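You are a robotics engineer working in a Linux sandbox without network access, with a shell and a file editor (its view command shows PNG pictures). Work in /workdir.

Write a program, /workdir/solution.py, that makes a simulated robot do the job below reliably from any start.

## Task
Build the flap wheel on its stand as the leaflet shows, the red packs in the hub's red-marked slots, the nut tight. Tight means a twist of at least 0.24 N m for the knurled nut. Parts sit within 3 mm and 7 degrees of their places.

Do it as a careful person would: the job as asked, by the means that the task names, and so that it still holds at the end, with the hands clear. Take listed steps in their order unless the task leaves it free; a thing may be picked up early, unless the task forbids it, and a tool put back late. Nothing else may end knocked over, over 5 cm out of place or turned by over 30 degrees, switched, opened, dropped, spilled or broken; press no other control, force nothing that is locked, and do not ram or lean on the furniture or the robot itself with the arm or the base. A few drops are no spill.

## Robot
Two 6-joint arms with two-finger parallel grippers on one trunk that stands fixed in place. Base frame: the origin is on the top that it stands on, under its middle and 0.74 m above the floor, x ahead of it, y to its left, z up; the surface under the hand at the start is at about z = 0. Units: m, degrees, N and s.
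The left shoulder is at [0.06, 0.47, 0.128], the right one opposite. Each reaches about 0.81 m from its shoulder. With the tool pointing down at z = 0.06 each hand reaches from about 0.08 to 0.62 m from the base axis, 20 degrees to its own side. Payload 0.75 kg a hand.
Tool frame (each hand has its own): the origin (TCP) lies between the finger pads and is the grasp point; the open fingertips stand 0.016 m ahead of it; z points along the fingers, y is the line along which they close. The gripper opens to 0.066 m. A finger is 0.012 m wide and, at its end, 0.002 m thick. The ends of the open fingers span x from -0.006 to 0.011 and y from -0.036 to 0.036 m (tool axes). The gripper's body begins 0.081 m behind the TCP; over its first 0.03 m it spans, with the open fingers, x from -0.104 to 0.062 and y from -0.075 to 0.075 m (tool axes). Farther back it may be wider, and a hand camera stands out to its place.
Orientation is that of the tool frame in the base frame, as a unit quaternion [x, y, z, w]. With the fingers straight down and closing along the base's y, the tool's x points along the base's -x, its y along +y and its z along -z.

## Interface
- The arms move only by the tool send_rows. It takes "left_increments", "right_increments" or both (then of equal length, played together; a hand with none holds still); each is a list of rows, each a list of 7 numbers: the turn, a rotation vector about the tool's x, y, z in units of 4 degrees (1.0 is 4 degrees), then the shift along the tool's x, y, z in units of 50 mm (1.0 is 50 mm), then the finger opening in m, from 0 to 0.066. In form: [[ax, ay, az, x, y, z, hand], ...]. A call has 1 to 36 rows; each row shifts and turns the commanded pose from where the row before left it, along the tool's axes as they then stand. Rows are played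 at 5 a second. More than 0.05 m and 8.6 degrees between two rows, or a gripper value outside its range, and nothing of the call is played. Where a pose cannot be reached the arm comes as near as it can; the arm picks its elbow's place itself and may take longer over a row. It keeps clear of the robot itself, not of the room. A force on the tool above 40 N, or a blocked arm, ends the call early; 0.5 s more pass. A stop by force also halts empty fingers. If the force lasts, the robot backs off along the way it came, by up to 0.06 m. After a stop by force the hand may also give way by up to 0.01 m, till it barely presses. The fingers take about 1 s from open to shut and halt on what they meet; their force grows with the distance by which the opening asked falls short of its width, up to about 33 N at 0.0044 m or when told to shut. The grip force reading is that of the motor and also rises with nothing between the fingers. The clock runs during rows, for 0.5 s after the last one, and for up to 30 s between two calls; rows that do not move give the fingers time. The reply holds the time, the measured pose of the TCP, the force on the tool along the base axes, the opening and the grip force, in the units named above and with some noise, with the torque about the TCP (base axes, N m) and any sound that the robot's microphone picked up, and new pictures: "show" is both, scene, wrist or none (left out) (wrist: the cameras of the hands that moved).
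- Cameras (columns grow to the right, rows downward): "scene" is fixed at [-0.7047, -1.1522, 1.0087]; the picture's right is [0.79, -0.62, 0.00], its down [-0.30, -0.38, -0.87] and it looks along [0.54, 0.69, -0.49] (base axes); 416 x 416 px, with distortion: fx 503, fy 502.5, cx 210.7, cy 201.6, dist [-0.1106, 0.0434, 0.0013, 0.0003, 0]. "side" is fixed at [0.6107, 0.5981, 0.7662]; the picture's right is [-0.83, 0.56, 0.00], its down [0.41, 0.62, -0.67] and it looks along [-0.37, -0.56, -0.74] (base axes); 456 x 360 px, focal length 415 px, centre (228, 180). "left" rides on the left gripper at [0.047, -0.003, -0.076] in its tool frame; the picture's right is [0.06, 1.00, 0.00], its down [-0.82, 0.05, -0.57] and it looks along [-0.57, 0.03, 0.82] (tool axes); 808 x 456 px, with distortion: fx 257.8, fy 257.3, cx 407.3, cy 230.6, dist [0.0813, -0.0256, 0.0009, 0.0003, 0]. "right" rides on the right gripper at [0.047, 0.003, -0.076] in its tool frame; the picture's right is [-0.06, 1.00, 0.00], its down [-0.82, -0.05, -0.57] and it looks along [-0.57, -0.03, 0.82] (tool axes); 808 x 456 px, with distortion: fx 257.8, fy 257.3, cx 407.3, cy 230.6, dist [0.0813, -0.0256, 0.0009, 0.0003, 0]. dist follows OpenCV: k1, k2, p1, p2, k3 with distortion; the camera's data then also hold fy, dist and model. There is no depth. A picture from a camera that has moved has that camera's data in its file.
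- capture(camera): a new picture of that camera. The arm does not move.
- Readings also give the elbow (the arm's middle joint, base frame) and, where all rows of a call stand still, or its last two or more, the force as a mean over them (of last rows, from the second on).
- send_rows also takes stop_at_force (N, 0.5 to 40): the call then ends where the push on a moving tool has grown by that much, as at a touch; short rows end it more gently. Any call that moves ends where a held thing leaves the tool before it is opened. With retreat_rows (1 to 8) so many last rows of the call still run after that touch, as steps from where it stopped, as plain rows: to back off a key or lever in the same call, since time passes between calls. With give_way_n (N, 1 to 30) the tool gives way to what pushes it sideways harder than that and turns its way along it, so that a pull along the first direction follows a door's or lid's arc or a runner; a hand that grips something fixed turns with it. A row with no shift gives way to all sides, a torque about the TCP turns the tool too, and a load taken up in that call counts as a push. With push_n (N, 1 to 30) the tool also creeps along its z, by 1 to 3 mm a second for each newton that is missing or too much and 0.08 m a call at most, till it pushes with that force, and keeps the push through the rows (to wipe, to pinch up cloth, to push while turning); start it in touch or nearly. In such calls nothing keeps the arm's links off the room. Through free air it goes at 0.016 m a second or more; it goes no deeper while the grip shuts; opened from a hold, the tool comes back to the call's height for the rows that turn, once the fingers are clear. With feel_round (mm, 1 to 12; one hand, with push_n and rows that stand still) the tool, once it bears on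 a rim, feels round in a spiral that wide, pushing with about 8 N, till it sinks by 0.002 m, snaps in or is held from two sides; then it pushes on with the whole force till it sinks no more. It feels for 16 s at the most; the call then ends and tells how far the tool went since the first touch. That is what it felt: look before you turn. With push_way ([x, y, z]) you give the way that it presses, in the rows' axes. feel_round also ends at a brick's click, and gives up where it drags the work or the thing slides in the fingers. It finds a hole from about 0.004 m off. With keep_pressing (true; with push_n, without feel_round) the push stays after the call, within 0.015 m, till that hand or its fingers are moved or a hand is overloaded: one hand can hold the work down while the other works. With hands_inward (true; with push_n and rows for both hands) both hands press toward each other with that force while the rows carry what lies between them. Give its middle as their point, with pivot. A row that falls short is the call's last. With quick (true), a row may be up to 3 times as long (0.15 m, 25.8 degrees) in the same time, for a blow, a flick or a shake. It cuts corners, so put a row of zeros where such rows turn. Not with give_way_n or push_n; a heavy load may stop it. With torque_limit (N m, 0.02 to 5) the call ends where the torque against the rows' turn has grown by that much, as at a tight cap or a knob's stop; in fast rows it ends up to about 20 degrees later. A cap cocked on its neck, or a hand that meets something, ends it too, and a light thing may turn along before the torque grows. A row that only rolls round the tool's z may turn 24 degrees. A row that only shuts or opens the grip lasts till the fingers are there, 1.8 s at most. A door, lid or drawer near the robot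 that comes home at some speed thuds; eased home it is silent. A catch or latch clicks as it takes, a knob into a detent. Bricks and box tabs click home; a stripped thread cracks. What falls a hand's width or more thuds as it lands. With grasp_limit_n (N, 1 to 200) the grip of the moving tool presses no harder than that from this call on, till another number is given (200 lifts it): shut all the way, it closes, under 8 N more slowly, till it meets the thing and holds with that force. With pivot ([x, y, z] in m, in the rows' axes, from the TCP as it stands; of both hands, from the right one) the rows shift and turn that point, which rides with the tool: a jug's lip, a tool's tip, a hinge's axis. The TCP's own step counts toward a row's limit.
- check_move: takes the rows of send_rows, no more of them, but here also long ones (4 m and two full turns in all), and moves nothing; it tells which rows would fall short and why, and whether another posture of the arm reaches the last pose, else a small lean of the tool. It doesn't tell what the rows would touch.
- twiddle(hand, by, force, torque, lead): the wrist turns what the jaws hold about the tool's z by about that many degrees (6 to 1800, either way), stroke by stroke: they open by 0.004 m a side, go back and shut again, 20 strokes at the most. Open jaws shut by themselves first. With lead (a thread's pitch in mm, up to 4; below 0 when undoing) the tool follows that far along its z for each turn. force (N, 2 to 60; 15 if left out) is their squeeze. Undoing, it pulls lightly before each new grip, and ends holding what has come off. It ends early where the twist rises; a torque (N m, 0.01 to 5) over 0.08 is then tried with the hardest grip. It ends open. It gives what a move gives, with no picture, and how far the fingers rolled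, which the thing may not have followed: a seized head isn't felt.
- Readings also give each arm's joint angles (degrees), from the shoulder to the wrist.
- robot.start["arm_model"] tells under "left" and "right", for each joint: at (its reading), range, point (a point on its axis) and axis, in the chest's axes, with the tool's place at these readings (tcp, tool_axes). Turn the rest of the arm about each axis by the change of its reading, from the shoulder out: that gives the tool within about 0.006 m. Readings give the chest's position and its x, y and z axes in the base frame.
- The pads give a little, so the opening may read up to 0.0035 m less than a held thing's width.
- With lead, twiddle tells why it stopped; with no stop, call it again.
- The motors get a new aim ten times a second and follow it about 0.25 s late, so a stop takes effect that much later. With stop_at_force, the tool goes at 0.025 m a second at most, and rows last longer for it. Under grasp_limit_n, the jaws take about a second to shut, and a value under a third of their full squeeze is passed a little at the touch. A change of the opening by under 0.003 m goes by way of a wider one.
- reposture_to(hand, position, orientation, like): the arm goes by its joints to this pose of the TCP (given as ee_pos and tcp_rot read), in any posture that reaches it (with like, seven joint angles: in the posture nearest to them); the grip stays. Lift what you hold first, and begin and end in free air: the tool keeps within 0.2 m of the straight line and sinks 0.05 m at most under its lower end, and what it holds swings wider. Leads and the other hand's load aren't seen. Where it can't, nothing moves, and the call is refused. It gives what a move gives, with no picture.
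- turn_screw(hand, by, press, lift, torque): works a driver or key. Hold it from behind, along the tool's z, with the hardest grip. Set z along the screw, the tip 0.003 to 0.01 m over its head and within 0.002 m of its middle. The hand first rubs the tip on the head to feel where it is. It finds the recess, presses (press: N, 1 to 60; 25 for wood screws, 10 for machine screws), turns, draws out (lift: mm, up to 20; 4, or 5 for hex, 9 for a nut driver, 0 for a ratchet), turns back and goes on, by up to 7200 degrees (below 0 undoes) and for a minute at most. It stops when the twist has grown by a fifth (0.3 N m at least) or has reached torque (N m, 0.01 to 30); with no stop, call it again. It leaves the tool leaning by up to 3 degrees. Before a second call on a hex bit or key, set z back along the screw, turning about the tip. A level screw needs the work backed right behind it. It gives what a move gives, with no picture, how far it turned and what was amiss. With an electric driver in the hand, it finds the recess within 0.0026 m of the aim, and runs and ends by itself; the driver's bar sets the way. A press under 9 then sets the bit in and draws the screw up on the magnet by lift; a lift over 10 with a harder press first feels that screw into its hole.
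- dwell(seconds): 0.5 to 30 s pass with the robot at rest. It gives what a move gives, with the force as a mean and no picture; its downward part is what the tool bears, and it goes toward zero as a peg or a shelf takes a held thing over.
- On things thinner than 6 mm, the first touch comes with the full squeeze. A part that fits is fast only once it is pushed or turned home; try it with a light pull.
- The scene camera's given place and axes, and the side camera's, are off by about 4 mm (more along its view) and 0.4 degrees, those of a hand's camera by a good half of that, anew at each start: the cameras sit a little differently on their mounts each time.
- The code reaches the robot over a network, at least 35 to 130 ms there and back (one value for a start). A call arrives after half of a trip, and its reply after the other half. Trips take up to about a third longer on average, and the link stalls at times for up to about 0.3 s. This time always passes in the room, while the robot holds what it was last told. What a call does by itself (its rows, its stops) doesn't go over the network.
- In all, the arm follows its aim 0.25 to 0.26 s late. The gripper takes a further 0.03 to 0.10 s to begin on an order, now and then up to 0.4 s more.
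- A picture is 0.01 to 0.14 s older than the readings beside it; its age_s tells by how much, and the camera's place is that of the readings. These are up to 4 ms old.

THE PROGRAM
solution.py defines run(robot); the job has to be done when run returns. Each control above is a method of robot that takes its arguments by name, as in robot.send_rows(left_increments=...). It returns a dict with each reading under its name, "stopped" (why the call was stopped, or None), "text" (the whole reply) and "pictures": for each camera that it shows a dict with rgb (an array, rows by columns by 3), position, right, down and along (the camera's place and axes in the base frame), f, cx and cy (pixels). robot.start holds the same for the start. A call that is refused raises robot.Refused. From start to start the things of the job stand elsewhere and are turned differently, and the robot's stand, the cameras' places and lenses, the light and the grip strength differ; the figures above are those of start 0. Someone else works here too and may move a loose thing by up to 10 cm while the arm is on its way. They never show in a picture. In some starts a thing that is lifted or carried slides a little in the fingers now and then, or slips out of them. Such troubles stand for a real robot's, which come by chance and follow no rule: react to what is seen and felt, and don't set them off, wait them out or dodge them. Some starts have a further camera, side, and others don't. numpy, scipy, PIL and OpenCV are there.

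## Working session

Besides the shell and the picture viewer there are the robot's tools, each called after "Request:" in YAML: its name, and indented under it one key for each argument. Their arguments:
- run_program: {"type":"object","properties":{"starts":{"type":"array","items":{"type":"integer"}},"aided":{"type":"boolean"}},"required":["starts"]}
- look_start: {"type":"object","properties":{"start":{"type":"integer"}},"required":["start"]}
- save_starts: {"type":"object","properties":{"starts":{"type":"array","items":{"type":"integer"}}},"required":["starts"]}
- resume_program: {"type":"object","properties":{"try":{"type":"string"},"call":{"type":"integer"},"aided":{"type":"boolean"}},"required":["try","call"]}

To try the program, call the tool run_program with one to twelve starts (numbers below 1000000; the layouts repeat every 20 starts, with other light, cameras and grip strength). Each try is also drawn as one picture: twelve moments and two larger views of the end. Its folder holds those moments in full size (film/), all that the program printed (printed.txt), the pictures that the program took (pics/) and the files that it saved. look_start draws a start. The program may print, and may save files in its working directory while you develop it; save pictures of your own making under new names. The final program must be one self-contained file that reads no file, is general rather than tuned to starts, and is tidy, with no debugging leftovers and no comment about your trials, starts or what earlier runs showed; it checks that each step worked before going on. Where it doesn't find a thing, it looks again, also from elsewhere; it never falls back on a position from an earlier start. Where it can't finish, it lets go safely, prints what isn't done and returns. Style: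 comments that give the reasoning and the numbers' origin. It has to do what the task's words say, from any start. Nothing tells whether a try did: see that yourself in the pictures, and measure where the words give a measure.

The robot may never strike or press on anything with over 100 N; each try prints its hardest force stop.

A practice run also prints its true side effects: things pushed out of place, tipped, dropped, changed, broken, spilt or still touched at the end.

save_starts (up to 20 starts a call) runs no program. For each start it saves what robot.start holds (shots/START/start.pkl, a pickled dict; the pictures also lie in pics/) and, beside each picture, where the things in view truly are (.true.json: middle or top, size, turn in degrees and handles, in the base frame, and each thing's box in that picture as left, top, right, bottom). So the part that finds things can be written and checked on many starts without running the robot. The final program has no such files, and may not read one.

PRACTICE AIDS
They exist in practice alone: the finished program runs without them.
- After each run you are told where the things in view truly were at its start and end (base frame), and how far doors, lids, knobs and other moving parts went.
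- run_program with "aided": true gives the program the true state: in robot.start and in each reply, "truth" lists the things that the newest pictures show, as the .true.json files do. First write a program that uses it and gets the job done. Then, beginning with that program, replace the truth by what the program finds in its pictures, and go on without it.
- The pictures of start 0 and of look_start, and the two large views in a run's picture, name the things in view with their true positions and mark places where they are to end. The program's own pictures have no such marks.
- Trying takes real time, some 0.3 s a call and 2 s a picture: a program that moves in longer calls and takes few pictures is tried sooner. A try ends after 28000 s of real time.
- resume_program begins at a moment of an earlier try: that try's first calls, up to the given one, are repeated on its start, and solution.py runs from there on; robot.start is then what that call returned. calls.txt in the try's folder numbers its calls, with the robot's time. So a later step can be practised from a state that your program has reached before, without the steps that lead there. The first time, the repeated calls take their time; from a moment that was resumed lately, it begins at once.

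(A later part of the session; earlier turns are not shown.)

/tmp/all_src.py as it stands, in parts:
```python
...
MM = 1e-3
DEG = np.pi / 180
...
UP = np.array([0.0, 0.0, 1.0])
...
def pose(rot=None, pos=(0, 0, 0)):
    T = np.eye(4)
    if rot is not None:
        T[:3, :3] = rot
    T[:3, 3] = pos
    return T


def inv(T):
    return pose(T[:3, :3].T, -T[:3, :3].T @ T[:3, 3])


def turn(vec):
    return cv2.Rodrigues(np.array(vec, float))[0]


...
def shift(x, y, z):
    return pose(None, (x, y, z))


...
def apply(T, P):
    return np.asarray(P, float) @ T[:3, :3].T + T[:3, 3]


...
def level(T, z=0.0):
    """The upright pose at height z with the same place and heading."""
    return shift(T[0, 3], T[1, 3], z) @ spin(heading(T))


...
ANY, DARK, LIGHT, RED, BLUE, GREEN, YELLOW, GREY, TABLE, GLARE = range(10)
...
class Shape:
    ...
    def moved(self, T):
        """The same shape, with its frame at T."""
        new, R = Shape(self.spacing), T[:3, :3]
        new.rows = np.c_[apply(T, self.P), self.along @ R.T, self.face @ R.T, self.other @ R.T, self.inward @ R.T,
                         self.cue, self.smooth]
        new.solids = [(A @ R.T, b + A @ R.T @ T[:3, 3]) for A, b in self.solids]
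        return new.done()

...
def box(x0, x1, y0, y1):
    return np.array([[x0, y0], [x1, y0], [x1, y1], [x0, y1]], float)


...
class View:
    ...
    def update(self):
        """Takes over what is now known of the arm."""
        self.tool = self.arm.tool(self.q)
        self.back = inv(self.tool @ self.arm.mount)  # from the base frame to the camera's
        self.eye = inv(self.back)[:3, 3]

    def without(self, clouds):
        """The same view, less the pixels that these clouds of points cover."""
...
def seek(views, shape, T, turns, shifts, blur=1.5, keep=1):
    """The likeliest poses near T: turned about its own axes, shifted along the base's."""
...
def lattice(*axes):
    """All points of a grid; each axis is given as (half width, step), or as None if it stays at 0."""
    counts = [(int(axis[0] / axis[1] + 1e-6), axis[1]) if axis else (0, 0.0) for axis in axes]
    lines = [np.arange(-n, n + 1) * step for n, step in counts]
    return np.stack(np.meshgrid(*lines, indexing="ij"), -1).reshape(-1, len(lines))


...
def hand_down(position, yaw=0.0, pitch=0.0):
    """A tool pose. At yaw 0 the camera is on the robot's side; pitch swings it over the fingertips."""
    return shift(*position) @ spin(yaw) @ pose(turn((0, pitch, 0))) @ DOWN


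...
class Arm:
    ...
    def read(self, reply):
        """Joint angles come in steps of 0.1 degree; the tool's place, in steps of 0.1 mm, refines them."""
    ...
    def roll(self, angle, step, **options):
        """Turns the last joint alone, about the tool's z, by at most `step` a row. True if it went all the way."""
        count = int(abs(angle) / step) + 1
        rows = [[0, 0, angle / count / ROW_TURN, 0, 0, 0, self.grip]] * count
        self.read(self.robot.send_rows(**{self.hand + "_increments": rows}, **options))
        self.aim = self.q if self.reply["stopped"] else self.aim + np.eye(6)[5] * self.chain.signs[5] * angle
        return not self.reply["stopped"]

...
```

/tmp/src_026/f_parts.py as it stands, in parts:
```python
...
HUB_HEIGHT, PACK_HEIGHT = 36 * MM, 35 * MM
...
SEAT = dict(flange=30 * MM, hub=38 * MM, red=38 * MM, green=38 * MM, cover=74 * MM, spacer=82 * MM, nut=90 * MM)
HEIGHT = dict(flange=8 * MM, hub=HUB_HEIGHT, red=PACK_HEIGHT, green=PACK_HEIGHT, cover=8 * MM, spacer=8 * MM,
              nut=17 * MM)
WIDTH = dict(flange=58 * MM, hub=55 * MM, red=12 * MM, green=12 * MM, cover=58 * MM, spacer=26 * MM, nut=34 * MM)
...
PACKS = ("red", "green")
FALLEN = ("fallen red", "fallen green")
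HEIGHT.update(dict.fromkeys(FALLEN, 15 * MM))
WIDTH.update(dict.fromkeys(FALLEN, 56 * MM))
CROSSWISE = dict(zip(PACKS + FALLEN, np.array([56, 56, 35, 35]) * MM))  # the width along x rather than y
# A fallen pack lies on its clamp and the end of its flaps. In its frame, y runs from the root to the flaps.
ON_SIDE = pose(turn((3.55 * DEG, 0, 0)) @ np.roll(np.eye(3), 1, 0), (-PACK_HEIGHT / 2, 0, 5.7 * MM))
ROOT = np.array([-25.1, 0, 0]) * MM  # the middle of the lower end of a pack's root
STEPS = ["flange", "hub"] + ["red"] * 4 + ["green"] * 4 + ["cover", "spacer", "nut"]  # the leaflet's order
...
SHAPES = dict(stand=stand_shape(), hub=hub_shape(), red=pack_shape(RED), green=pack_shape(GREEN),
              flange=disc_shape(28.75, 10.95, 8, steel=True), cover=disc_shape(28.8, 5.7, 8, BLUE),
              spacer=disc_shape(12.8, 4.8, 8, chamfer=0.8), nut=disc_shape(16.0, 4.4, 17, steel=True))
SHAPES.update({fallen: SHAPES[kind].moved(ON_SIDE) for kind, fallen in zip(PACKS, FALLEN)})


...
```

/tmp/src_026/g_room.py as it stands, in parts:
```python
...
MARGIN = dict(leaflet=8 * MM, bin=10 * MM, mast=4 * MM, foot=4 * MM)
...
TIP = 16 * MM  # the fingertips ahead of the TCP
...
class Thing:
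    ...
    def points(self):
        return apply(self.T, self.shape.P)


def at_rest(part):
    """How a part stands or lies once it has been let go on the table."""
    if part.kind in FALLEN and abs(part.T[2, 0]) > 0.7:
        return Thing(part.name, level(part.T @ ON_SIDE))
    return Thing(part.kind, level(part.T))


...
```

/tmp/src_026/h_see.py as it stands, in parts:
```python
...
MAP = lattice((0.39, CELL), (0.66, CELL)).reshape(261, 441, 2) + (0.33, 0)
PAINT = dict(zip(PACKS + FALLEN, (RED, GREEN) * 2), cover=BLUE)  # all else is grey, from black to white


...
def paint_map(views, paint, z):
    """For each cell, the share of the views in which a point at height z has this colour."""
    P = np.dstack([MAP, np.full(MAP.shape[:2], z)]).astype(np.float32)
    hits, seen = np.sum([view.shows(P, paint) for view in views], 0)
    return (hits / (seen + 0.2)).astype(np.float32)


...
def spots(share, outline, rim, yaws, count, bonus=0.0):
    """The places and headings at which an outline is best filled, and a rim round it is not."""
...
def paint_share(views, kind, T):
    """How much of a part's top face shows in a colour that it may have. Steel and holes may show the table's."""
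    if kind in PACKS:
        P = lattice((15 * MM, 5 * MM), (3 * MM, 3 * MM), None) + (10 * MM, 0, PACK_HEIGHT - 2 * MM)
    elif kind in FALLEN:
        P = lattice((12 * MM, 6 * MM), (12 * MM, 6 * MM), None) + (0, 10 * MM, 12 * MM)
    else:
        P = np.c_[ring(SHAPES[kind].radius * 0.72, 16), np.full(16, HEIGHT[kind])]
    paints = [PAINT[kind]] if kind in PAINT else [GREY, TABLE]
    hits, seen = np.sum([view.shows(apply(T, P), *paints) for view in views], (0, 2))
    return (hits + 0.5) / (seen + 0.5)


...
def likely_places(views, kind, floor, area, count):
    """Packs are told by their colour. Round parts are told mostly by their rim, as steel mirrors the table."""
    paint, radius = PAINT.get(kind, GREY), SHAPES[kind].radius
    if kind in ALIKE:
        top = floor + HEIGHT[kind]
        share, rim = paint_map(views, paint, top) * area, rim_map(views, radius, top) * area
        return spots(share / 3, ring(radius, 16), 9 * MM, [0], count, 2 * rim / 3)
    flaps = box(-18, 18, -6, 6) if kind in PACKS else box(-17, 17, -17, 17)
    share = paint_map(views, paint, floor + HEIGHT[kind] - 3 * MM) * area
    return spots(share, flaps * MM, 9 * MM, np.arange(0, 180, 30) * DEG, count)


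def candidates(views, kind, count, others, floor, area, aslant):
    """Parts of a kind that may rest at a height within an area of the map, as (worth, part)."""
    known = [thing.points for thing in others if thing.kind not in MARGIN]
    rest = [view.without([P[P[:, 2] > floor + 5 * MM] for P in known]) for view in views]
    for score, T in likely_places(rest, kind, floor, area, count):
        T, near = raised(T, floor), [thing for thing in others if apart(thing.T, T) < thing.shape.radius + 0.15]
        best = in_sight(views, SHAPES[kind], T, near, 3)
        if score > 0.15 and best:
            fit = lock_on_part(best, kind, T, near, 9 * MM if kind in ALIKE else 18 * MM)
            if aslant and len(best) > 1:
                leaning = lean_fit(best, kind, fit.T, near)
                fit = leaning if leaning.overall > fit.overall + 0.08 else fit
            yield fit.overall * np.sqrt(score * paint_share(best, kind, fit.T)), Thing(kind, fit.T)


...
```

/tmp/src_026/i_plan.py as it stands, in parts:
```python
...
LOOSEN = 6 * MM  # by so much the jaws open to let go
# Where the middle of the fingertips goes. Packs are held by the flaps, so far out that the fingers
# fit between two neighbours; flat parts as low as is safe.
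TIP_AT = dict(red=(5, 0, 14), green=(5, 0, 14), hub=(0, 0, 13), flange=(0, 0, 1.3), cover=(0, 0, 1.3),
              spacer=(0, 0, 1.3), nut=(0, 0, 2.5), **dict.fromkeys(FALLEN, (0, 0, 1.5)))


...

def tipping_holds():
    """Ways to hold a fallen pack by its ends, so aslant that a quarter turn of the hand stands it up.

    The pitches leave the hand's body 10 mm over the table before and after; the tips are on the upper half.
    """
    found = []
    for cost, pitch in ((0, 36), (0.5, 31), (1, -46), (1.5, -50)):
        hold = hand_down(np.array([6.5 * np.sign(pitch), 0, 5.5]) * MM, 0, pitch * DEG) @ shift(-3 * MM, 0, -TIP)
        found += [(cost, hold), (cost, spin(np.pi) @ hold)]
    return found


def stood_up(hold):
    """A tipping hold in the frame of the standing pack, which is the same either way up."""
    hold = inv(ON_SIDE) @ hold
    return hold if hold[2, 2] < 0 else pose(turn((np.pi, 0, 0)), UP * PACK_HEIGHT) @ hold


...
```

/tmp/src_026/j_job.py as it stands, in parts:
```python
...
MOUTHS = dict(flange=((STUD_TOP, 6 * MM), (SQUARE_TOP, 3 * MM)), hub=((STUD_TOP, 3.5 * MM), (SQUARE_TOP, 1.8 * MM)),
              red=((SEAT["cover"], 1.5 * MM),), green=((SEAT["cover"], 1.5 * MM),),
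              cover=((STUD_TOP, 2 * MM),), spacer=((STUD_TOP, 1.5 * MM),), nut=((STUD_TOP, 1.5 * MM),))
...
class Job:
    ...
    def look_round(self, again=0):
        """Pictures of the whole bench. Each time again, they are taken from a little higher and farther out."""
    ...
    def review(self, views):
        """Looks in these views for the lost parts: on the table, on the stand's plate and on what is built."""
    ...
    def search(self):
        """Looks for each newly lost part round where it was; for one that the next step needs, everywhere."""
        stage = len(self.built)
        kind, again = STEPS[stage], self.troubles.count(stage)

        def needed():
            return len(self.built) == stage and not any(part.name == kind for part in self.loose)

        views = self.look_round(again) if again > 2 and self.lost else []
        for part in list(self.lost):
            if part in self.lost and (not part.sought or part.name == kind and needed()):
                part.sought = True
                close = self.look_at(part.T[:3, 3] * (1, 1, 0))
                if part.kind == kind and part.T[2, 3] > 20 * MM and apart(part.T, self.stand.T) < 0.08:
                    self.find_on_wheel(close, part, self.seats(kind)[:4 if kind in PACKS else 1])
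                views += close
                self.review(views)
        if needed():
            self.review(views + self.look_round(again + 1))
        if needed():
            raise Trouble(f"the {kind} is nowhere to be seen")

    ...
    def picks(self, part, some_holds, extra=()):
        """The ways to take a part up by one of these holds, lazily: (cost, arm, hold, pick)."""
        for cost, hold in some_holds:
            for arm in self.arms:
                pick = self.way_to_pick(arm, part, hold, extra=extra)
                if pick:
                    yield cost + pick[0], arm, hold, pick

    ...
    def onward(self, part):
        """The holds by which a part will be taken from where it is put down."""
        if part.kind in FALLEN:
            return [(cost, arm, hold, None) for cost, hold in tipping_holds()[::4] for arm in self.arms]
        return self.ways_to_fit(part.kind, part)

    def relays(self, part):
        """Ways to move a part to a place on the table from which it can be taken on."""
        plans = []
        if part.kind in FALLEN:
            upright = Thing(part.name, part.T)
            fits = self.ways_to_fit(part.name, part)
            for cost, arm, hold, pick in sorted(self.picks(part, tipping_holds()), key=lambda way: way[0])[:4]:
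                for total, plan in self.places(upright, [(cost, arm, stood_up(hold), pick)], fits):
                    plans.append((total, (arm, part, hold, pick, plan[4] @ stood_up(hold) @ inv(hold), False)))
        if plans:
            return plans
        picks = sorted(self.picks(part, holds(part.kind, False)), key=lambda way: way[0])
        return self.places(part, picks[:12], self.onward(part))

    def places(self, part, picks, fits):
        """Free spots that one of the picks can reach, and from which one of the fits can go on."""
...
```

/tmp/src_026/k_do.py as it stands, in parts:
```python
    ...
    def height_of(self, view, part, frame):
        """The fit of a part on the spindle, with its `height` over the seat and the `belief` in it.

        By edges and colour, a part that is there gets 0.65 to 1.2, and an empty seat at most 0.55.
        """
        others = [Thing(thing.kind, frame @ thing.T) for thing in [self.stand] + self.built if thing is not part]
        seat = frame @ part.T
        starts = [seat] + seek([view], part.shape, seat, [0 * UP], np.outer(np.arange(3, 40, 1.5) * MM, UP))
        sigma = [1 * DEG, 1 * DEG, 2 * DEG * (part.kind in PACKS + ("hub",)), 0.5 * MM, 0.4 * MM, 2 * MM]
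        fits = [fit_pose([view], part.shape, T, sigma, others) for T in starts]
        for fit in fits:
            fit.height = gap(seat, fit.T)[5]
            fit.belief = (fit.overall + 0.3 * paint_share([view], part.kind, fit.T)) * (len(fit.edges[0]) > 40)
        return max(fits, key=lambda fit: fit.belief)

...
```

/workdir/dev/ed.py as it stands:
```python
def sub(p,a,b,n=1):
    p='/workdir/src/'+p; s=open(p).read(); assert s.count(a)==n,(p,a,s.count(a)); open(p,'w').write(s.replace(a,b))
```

```bash
cd /workdir && cat > /tmp/e1.py <<'EOF'
exec(open('/workdir/dev/ed.py').read())
sub('f_parts.py','''FALLEN = ("fallen red", "fallen green")
HEIGHT.update(dict.fromkeys(FALLEN, 15 * MM))
WIDTH.update(dict.fromkeys(FALLEN, 56 * MM))
CROSSWISE = dict(zip(PACKS + FALLEN, np.array([56, 56, 35, 35]) * MM))  # the width along x rather than y
# A fallen pack lies on its clamp and the end of its flaps. In its frame, y runs from the root to the flaps.
ON_SIDE = pose(turn((3.55 * DEG, 0, 0)) @ np.roll(np.eye(3), 1, 0), (-PACK_HEIGHT / 2, 0, 5.7 * MM))
''','''CROSSWISE = dict.fromkeys(PACKS, 56 * MM)  # the width along x rather than y
PAINT = dict(red=RED, green=GREEN, cover=BLUE)  # all else is grey, from black to white
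# Where the middle of the fingertips goes. Packs are held by the flaps, so far out that the fingers
# fit between two neighbours; flat parts as low as is safe.
TIP_AT = dict(red=(5, 0, 14), green=(5, 0, 14), hub=(0, 0, 13), flange=(0, 0, 1.3), cover=(0, 0, 1.3),
              spacer=(0, 0, 1.3), nut=(0, 0, 2.5))
''')
sub('f_parts.py','''SHAPES.update({fallen: SHAPES[kind].moved(ON_SIDE) for kind, fallen in zip(PACKS, FALLEN)})
''','''FALLEN = {}  # for each way in which a dropped pack may rest, its own frame in the level one


def add_fallen(how, rot, lift, width, tip):
    """Enters such a way as a kind of part. Its x runs along the pack's axis, so a turn about y stands it up."""
    rest = pose(rot, lift * MM * UP - rot @ UP * PACK_HEIGHT / 2)
    for colour in PACKS:
        kind = f"{how} {colour}"
        FALLEN[kind], SHAPES[kind], PAINT[kind] = rest, SHAPES[colour].moved(rest), PAINT[colour]
        HEIGHT[kind], WIDTH[kind], CROSSWISE[kind], TIP_AT[kind] = SHAPES[kind].height, width * MM, PACK_HEIGHT, (0, 0, tip)


add_fallen("flat", turn((3.55 * DEG, 0, 0)) @ np.roll(np.eye(3), 1, 0), 5.7, 56, 1.5)  # on its clamp and flaps
add_fallen("root up", turn((0, 90 * DEG, 0)), 27.9, 12, 19)
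add_fallen("root down", turn((0, -90 * DEG, 0)), 28.15, 14, 32)
''')
sub('g_room.py','level(part.T @ ON_SIDE)','level(part.T @ FALLEN[part.kind])')
sub('h_see.py','''PAINT = dict(zip(PACKS + FALLEN, (RED, GREEN) * 2), cover=BLUE)  # all else is grey, from black to white
''','')
sub('h_see.py','''        P = lattice((12 * MM, 6 * MM), (12 * MM, 6 * MM), None) + (0, 10 * MM, 12 * MM)
''','''        P = apply(FALLEN[kind], lattice((12 * MM, 6 * MM), None, (12 * MM, 6 * MM)) + (12 * MM, 0, PACK_HEIGHT / 2))
''')
sub('h_see.py','''"""How much of a part's top face shows in a colour that it may have. Steel and holes may show the table's."""''','''"""How much of a part shows in a colour that it may have. Steel and holes may show the table's."""''')
sub('h_see.py','''    flaps = box(-18, 18, -6, 6) if kind in PACKS else box(-17, 17, -17, 17)
    share = paint_map(views, paint, floor + HEIGHT[kind] - 3 * MM) * area
    return spots(share, flaps * MM, 9 * MM, np.arange(0, 180, 30) * DEG, count)
''','''    flaps = SHAPES[kind].P[SHAPES[kind].cue == paint]
    share = paint_map(views, paint, floor + flaps[:, 2].max() - 3 * MM) * area
    size = np.maximum(np.ptp(flaps[:, :2], axis=0) - 2.5 * MM, 36 * MM * np.array([1, 0]))
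    return spots(share, box(-1, 1, -1, 1) * size / 2, 9 * MM, np.arange(0, 180, 30) * DEG, count)
''')
sub('h_see.py','''    known = [thing.points for thing in others if thing.kind not in MARGIN]
    rest = [view.without([P[P[:, 2] > floor + 5 * MM] for P in known]) for view in views]
''','''    # What stands in front tells nothing, nor does a colour that a known part may have caused.
    known = [thing.points[(thing.points[:, 2] > floor + 5 * MM) | (PAINT.get(thing.kind) == PAINT.get(kind, GREY))]
             for thing in others if thing.kind not in MARGIN]
    rest = [view.without(known) for view in views]
''')
sub('i_plan.py','''# Where the middle of the fingertips goes. Packs are held by the flaps, so far out that the fingers
# fit between two neighbours; flat parts as low as is safe.
TIP_AT = dict(red=(5, 0, 14), green=(5, 0, 14), hub=(0, 0, 13), flange=(0, 0, 1.3), cover=(0, 0, 1.3),
              spacer=(0, 0, 1.3), nut=(0, 0, 2.5), **dict.fromkeys(FALLEN, (0, 0, 1.5)))
''','')
sub('i_plan.py','''def tipping_holds():
    """Ways to hold a fallen pack by its ends, so aslant that a quarter turn of the hand stands it up.
''','''def tipping_holds(kind):
    """Ways to hold a fallen pack so aslant that a quarter turn of the hand stands it up.
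''')
sub('i_plan.py','''        hold = hand_down(np.array([6.5 * np.sign(pitch), 0, 5.5]) * MM, 0, pitch * DEG) @ shift(-3 * MM, 0, -TIP)
''','''        tip = np.add(TIP_AT[kind], (6.5 * np.sign(pitch), 0, 4))
        hold = hand_down(tip * MM, 0, pitch * DEG) @ shift(-3 * MM, 0, -TIP)
''')
sub('i_plan.py','def stood_up(hold):','def stood_up(kind, hold):')
sub('i_plan.py','hold = inv(ON_SIDE) @ hold','hold = inv(FALLEN[kind]) @ hold')
sub('j_job.py','tipping_holds()[::4]','tipping_holds(part.kind)[::4]')
sub('j_job.py','''            for cost, arm, hold, pick in sorted(self.picks(part, tipping_holds()), key=lambda way: way[0])[:4]:
                for total, plan in self.places(upright, [(cost, arm, stood_up(hold), pick)], fits):
                    plans.append((total, (arm, part, hold, pick, plan[4] @ stood_up(hold) @ inv(hold), False)))
''','''            picks = sorted(self.picks(part, tipping_holds(part.kind)), key=lambda way: way[0])
            for cost, arm, hold, pick in picks[:4]:
                standing = stood_up(part.kind, hold)
                for total, plan in self.places(upright, [(cost, arm, standing, pick)], fits):
                    plans.append((total, (arm, part, hold, pick, plan[4] @ standing @ inv(hold), False)))
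''')
sub('j_job.py','''        """Looks for each newly lost part round where it was; for one that the next step needs, everywhere."""
''','''        """Looks for the parts that are newly lost, or needed next: round where they were, then everywhere."""
''')
sub('j_job.py','''        views = self.look_round(again) if again > 2 and self.lost else []
        for part in list(self.lost):
            if part in self.lost and (not part.sought or part.name == kind and needed()):
                part.sought = True
''','''        missed = [part for part in self.lost if not part.sought or part.name == kind and needed()]
        views = self.look_round(again) if again > 2 and missed else []  # the close looks may have misled
        for part in missed:
            if part in self.lost:
                part.sought = True
''')
sub('j_job.py','''        if needed():
            self.review(views + self.look_round(again + 1))
''','''        if set(missed) & set(self.lost):
            self.review(views + self.look_round(again + 1))
''')
sub('k_do.py','''        starts = [seat] + seek([view], part.shape, seat, [0 * UP], np.outer(np.arange(3, 40, 1.5) * MM, UP))
''','''        most = MOUTHS[part.kind][0][0] - SEAT[part.kind] - 4 * MM * (part.kind in PACKS)  # any higher, it would fall
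        starts = [seat] + seek([view], part.shape, seat, [0 * UP], np.outer(np.arange(3 * MM, most, 1.5 * MM), UP))
''')
EOF
python3 /tmp/e1.py; cat dev/t29.py; cat dev/t31.py; cat dev/t30.py; cat dev/t28.py
```

```text
# false positives of find_on_wheel: look for the next part in the picture taken after the last one was seated
exec(open('/workdir/dev/pv.py').read())
import re
for d in sorted(glob.glob('/workdir/runs/019_start1[02367]'))[int(sys.argv[1])::2]:
    out=[]; J=restore(None,glob.glob(d+'/state_survey*')[0]); V=[v for n,v in views_of(d,J,range(18))]; TT={a.hand:table_tint([v for v in V if v.arm is a])[0] for a in J.arms}
    for f in sorted(glob.glob(d+'/state_*.pkl'),key=lambda f:f[-8:]):
        if 'trouble' in f or 'survey' in f: continue
        J=restore(None,f); n=int(f[-8:-4])
        for a in J.arms: a.dazzled=False; a.table_tint=TT[a.hand]
        for m,v in views_of(d,J,[n]):
            def q(kind,seats):
                g=J.gauge(v); frame=g.hub if kind in PACKS else g.local
                fit=max((J.height_of(v,Thing(kind,s),frame) for s in seats),key=lambda f:f.overall); return '%.2f/%d/%.1f'%(fit.overall,len(fit.edges[0]),paint_share([v],kind,fit.T))
            fp=''
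            if len(J.built)<13: k=STEPS[len(J.built)]; fp=k[0]+' '+q(k,J.seats(k)[:4 if k in PACKS else 1])
            p=J.built.pop(); out.append('%s (%s)'%(p.kind[0]+' '+q(p.kind,[p.T]),fp))
    print(d[-2:],' '.join(out),flush=True)
# where can a fallen pack near the wheel be picked?
__name__='x'
exec(open('/workdir/dev/t23.py').read())
rng=np.random.default_rng(int(sys.argv[1])); R=[]
for d in DIRS[int(sys.argv[1])::4]:
    J,views=cached(d); J.loose=[]
    for stage,kind in enumerate(STEPS[:10]):
        seat=J.seats(kind)[rng.integers(len(J.seats(kind)))]
        if kind in PACKS:
            for _ in range(6):
                r=rng.uniform(.05,.13); a=heading(seat)+rng.normal()*.4
                f=Thing('fallen '+kind,shift(*(J.stand.T[:2,3]+r*np.array([np.cos(a),np.sin(a)])),0)@spin(rng.random()*6.3))
                if clearance(f.points,J.things())<-1.5*MM: f.T=raised(f.T,.01)
                if clearance(f.points,J.things())<-1.5*MM: continue
                R.append((r,kind=='green',any(J.picks(f,holds(f.kind,False)))))
        J.built.append(Thing(kind,seat))
R=np.array(R)
for g in (0,1): print([ '%.0f: %d/%d'%(lo*1000,R[k,2].sum(),k.sum()) for lo in np.arange(.05,.13,.02) for k in [(R[:,0]>lo)&(R[:,0]<lo+.02)&(R[:,1]==g)]])
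# dry-run of the planner on the surveyed layouts, with packs that fall at random places
__name__='x'
exec(open('/workdir/dev/t23.py').read())
rng=np.random.default_rng(int(sys.argv[1]))
for d in DIRS[int(sys.argv[1])::int(sys.argv[2])]:
    s=int(d.split('start')[1]); J,views=cached(d); J.loose=find_parts(views,STEPS,J.things()); out=[]; t=time.time()
    for stage,kind in enumerate(STEPS):
        fell=False
        for n in range(7):
            p=J.plan(kind)
            if not p: out.append('NONE'+str([(p.kind,p.T[:2,3]*100,round(heading(p.T)/DEG),'%.0f'%(apart(p.T,J.stand.T)/MM)) for p in J.loose if p.name==kind and p.kind in FALLEN])); break
            arm,part,hold,pick,T,final=p; J.loose.remove(part)
            if final and kind in PACKS and not fell and len(sys.argv)>3:
                fell=True
                for _ in range(100):
                    u=rng.random(); f=Thing('fallen '+kind,shift(*(u*T[:2,3]+(1-u)*part.T[:2,3]+rng.normal(size=2)*.025),0)@spin(rng.random()*6.3))
                    if clearance(f.points,J.things())>-1.5*MM: break
                J.loose.append(f); out.append('|F'); continue
            if final: J.built.append(Thing(kind,T)); out.append(kind[0]); break
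            new=at_rest(Thing(part.kind,T)); J.loose.append(new); out.append('(%s%s%.0f)'%('^' if new.kind!=part.kind else '>',arm.hand[0].upper(),lean(hold@DOWN)/DEG))
        if len(J.built)<=stage:
            J.loose.remove([p for p in J.loose if p.name==kind and (p.kind in FALLEN or not fell)][0]); J.built.append(Thing(kind,J.seats(kind)[0]))
    print(s,'%.0fs'%(time.time()-t),' '.join(out),flush=True)
__name__='x'
exec(open('/workdir/dev/t23.py').read())
for d in DIRS[int(sys.argv[1])::int(sys.argv[2])]:
    s=int(d.split('start')[1]); t=time.time(); r=Replay(d); J=Job(r); J.survey(); tr=truth(s)
    A=np.array([p.T[:2,3] for p in J.loose]); B=np.array([min([X for k,X in tr if k==p.kind],key=lambda X:apart(X,p.T))[:2,3] for p in J.loose])
    ang=[wrap(heading(p.T)-heading(min([X for k,X in tr if k==p.kind],key=lambda X:apart(X,p.T))),2*np.pi if p.kind in PACKS else np.pi/2) for p in J.loose if p.kind in PACKS+('hub',)]
    a,b=A-A.mean(0),B-B.mean(0); th=np.arctan2((a[:,0]*b[:,1]-a[:,1]*b[:,0]).sum(),(a*b).sum()); e=np.linalg.norm(turned(a,th)-b,axis=1)
    L=[f for f in J.fixtures if f.kind=='leaflet'][0]
    print(s,len(J.loose),[p.kind for p in J.lost],'max %.1f mm'%(e.max()/MM),'yaw %.1f'%(np.abs(np.array(ang)+th).max()/DEG),'leaf',gap(leafof(s),L.T)[2:5]/U6[2:5] if leafof(s) is not None else '-',[bool(a.dazzled) for a in J.arms],'%.0f s'%(time.time()-t),flush=True)
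```

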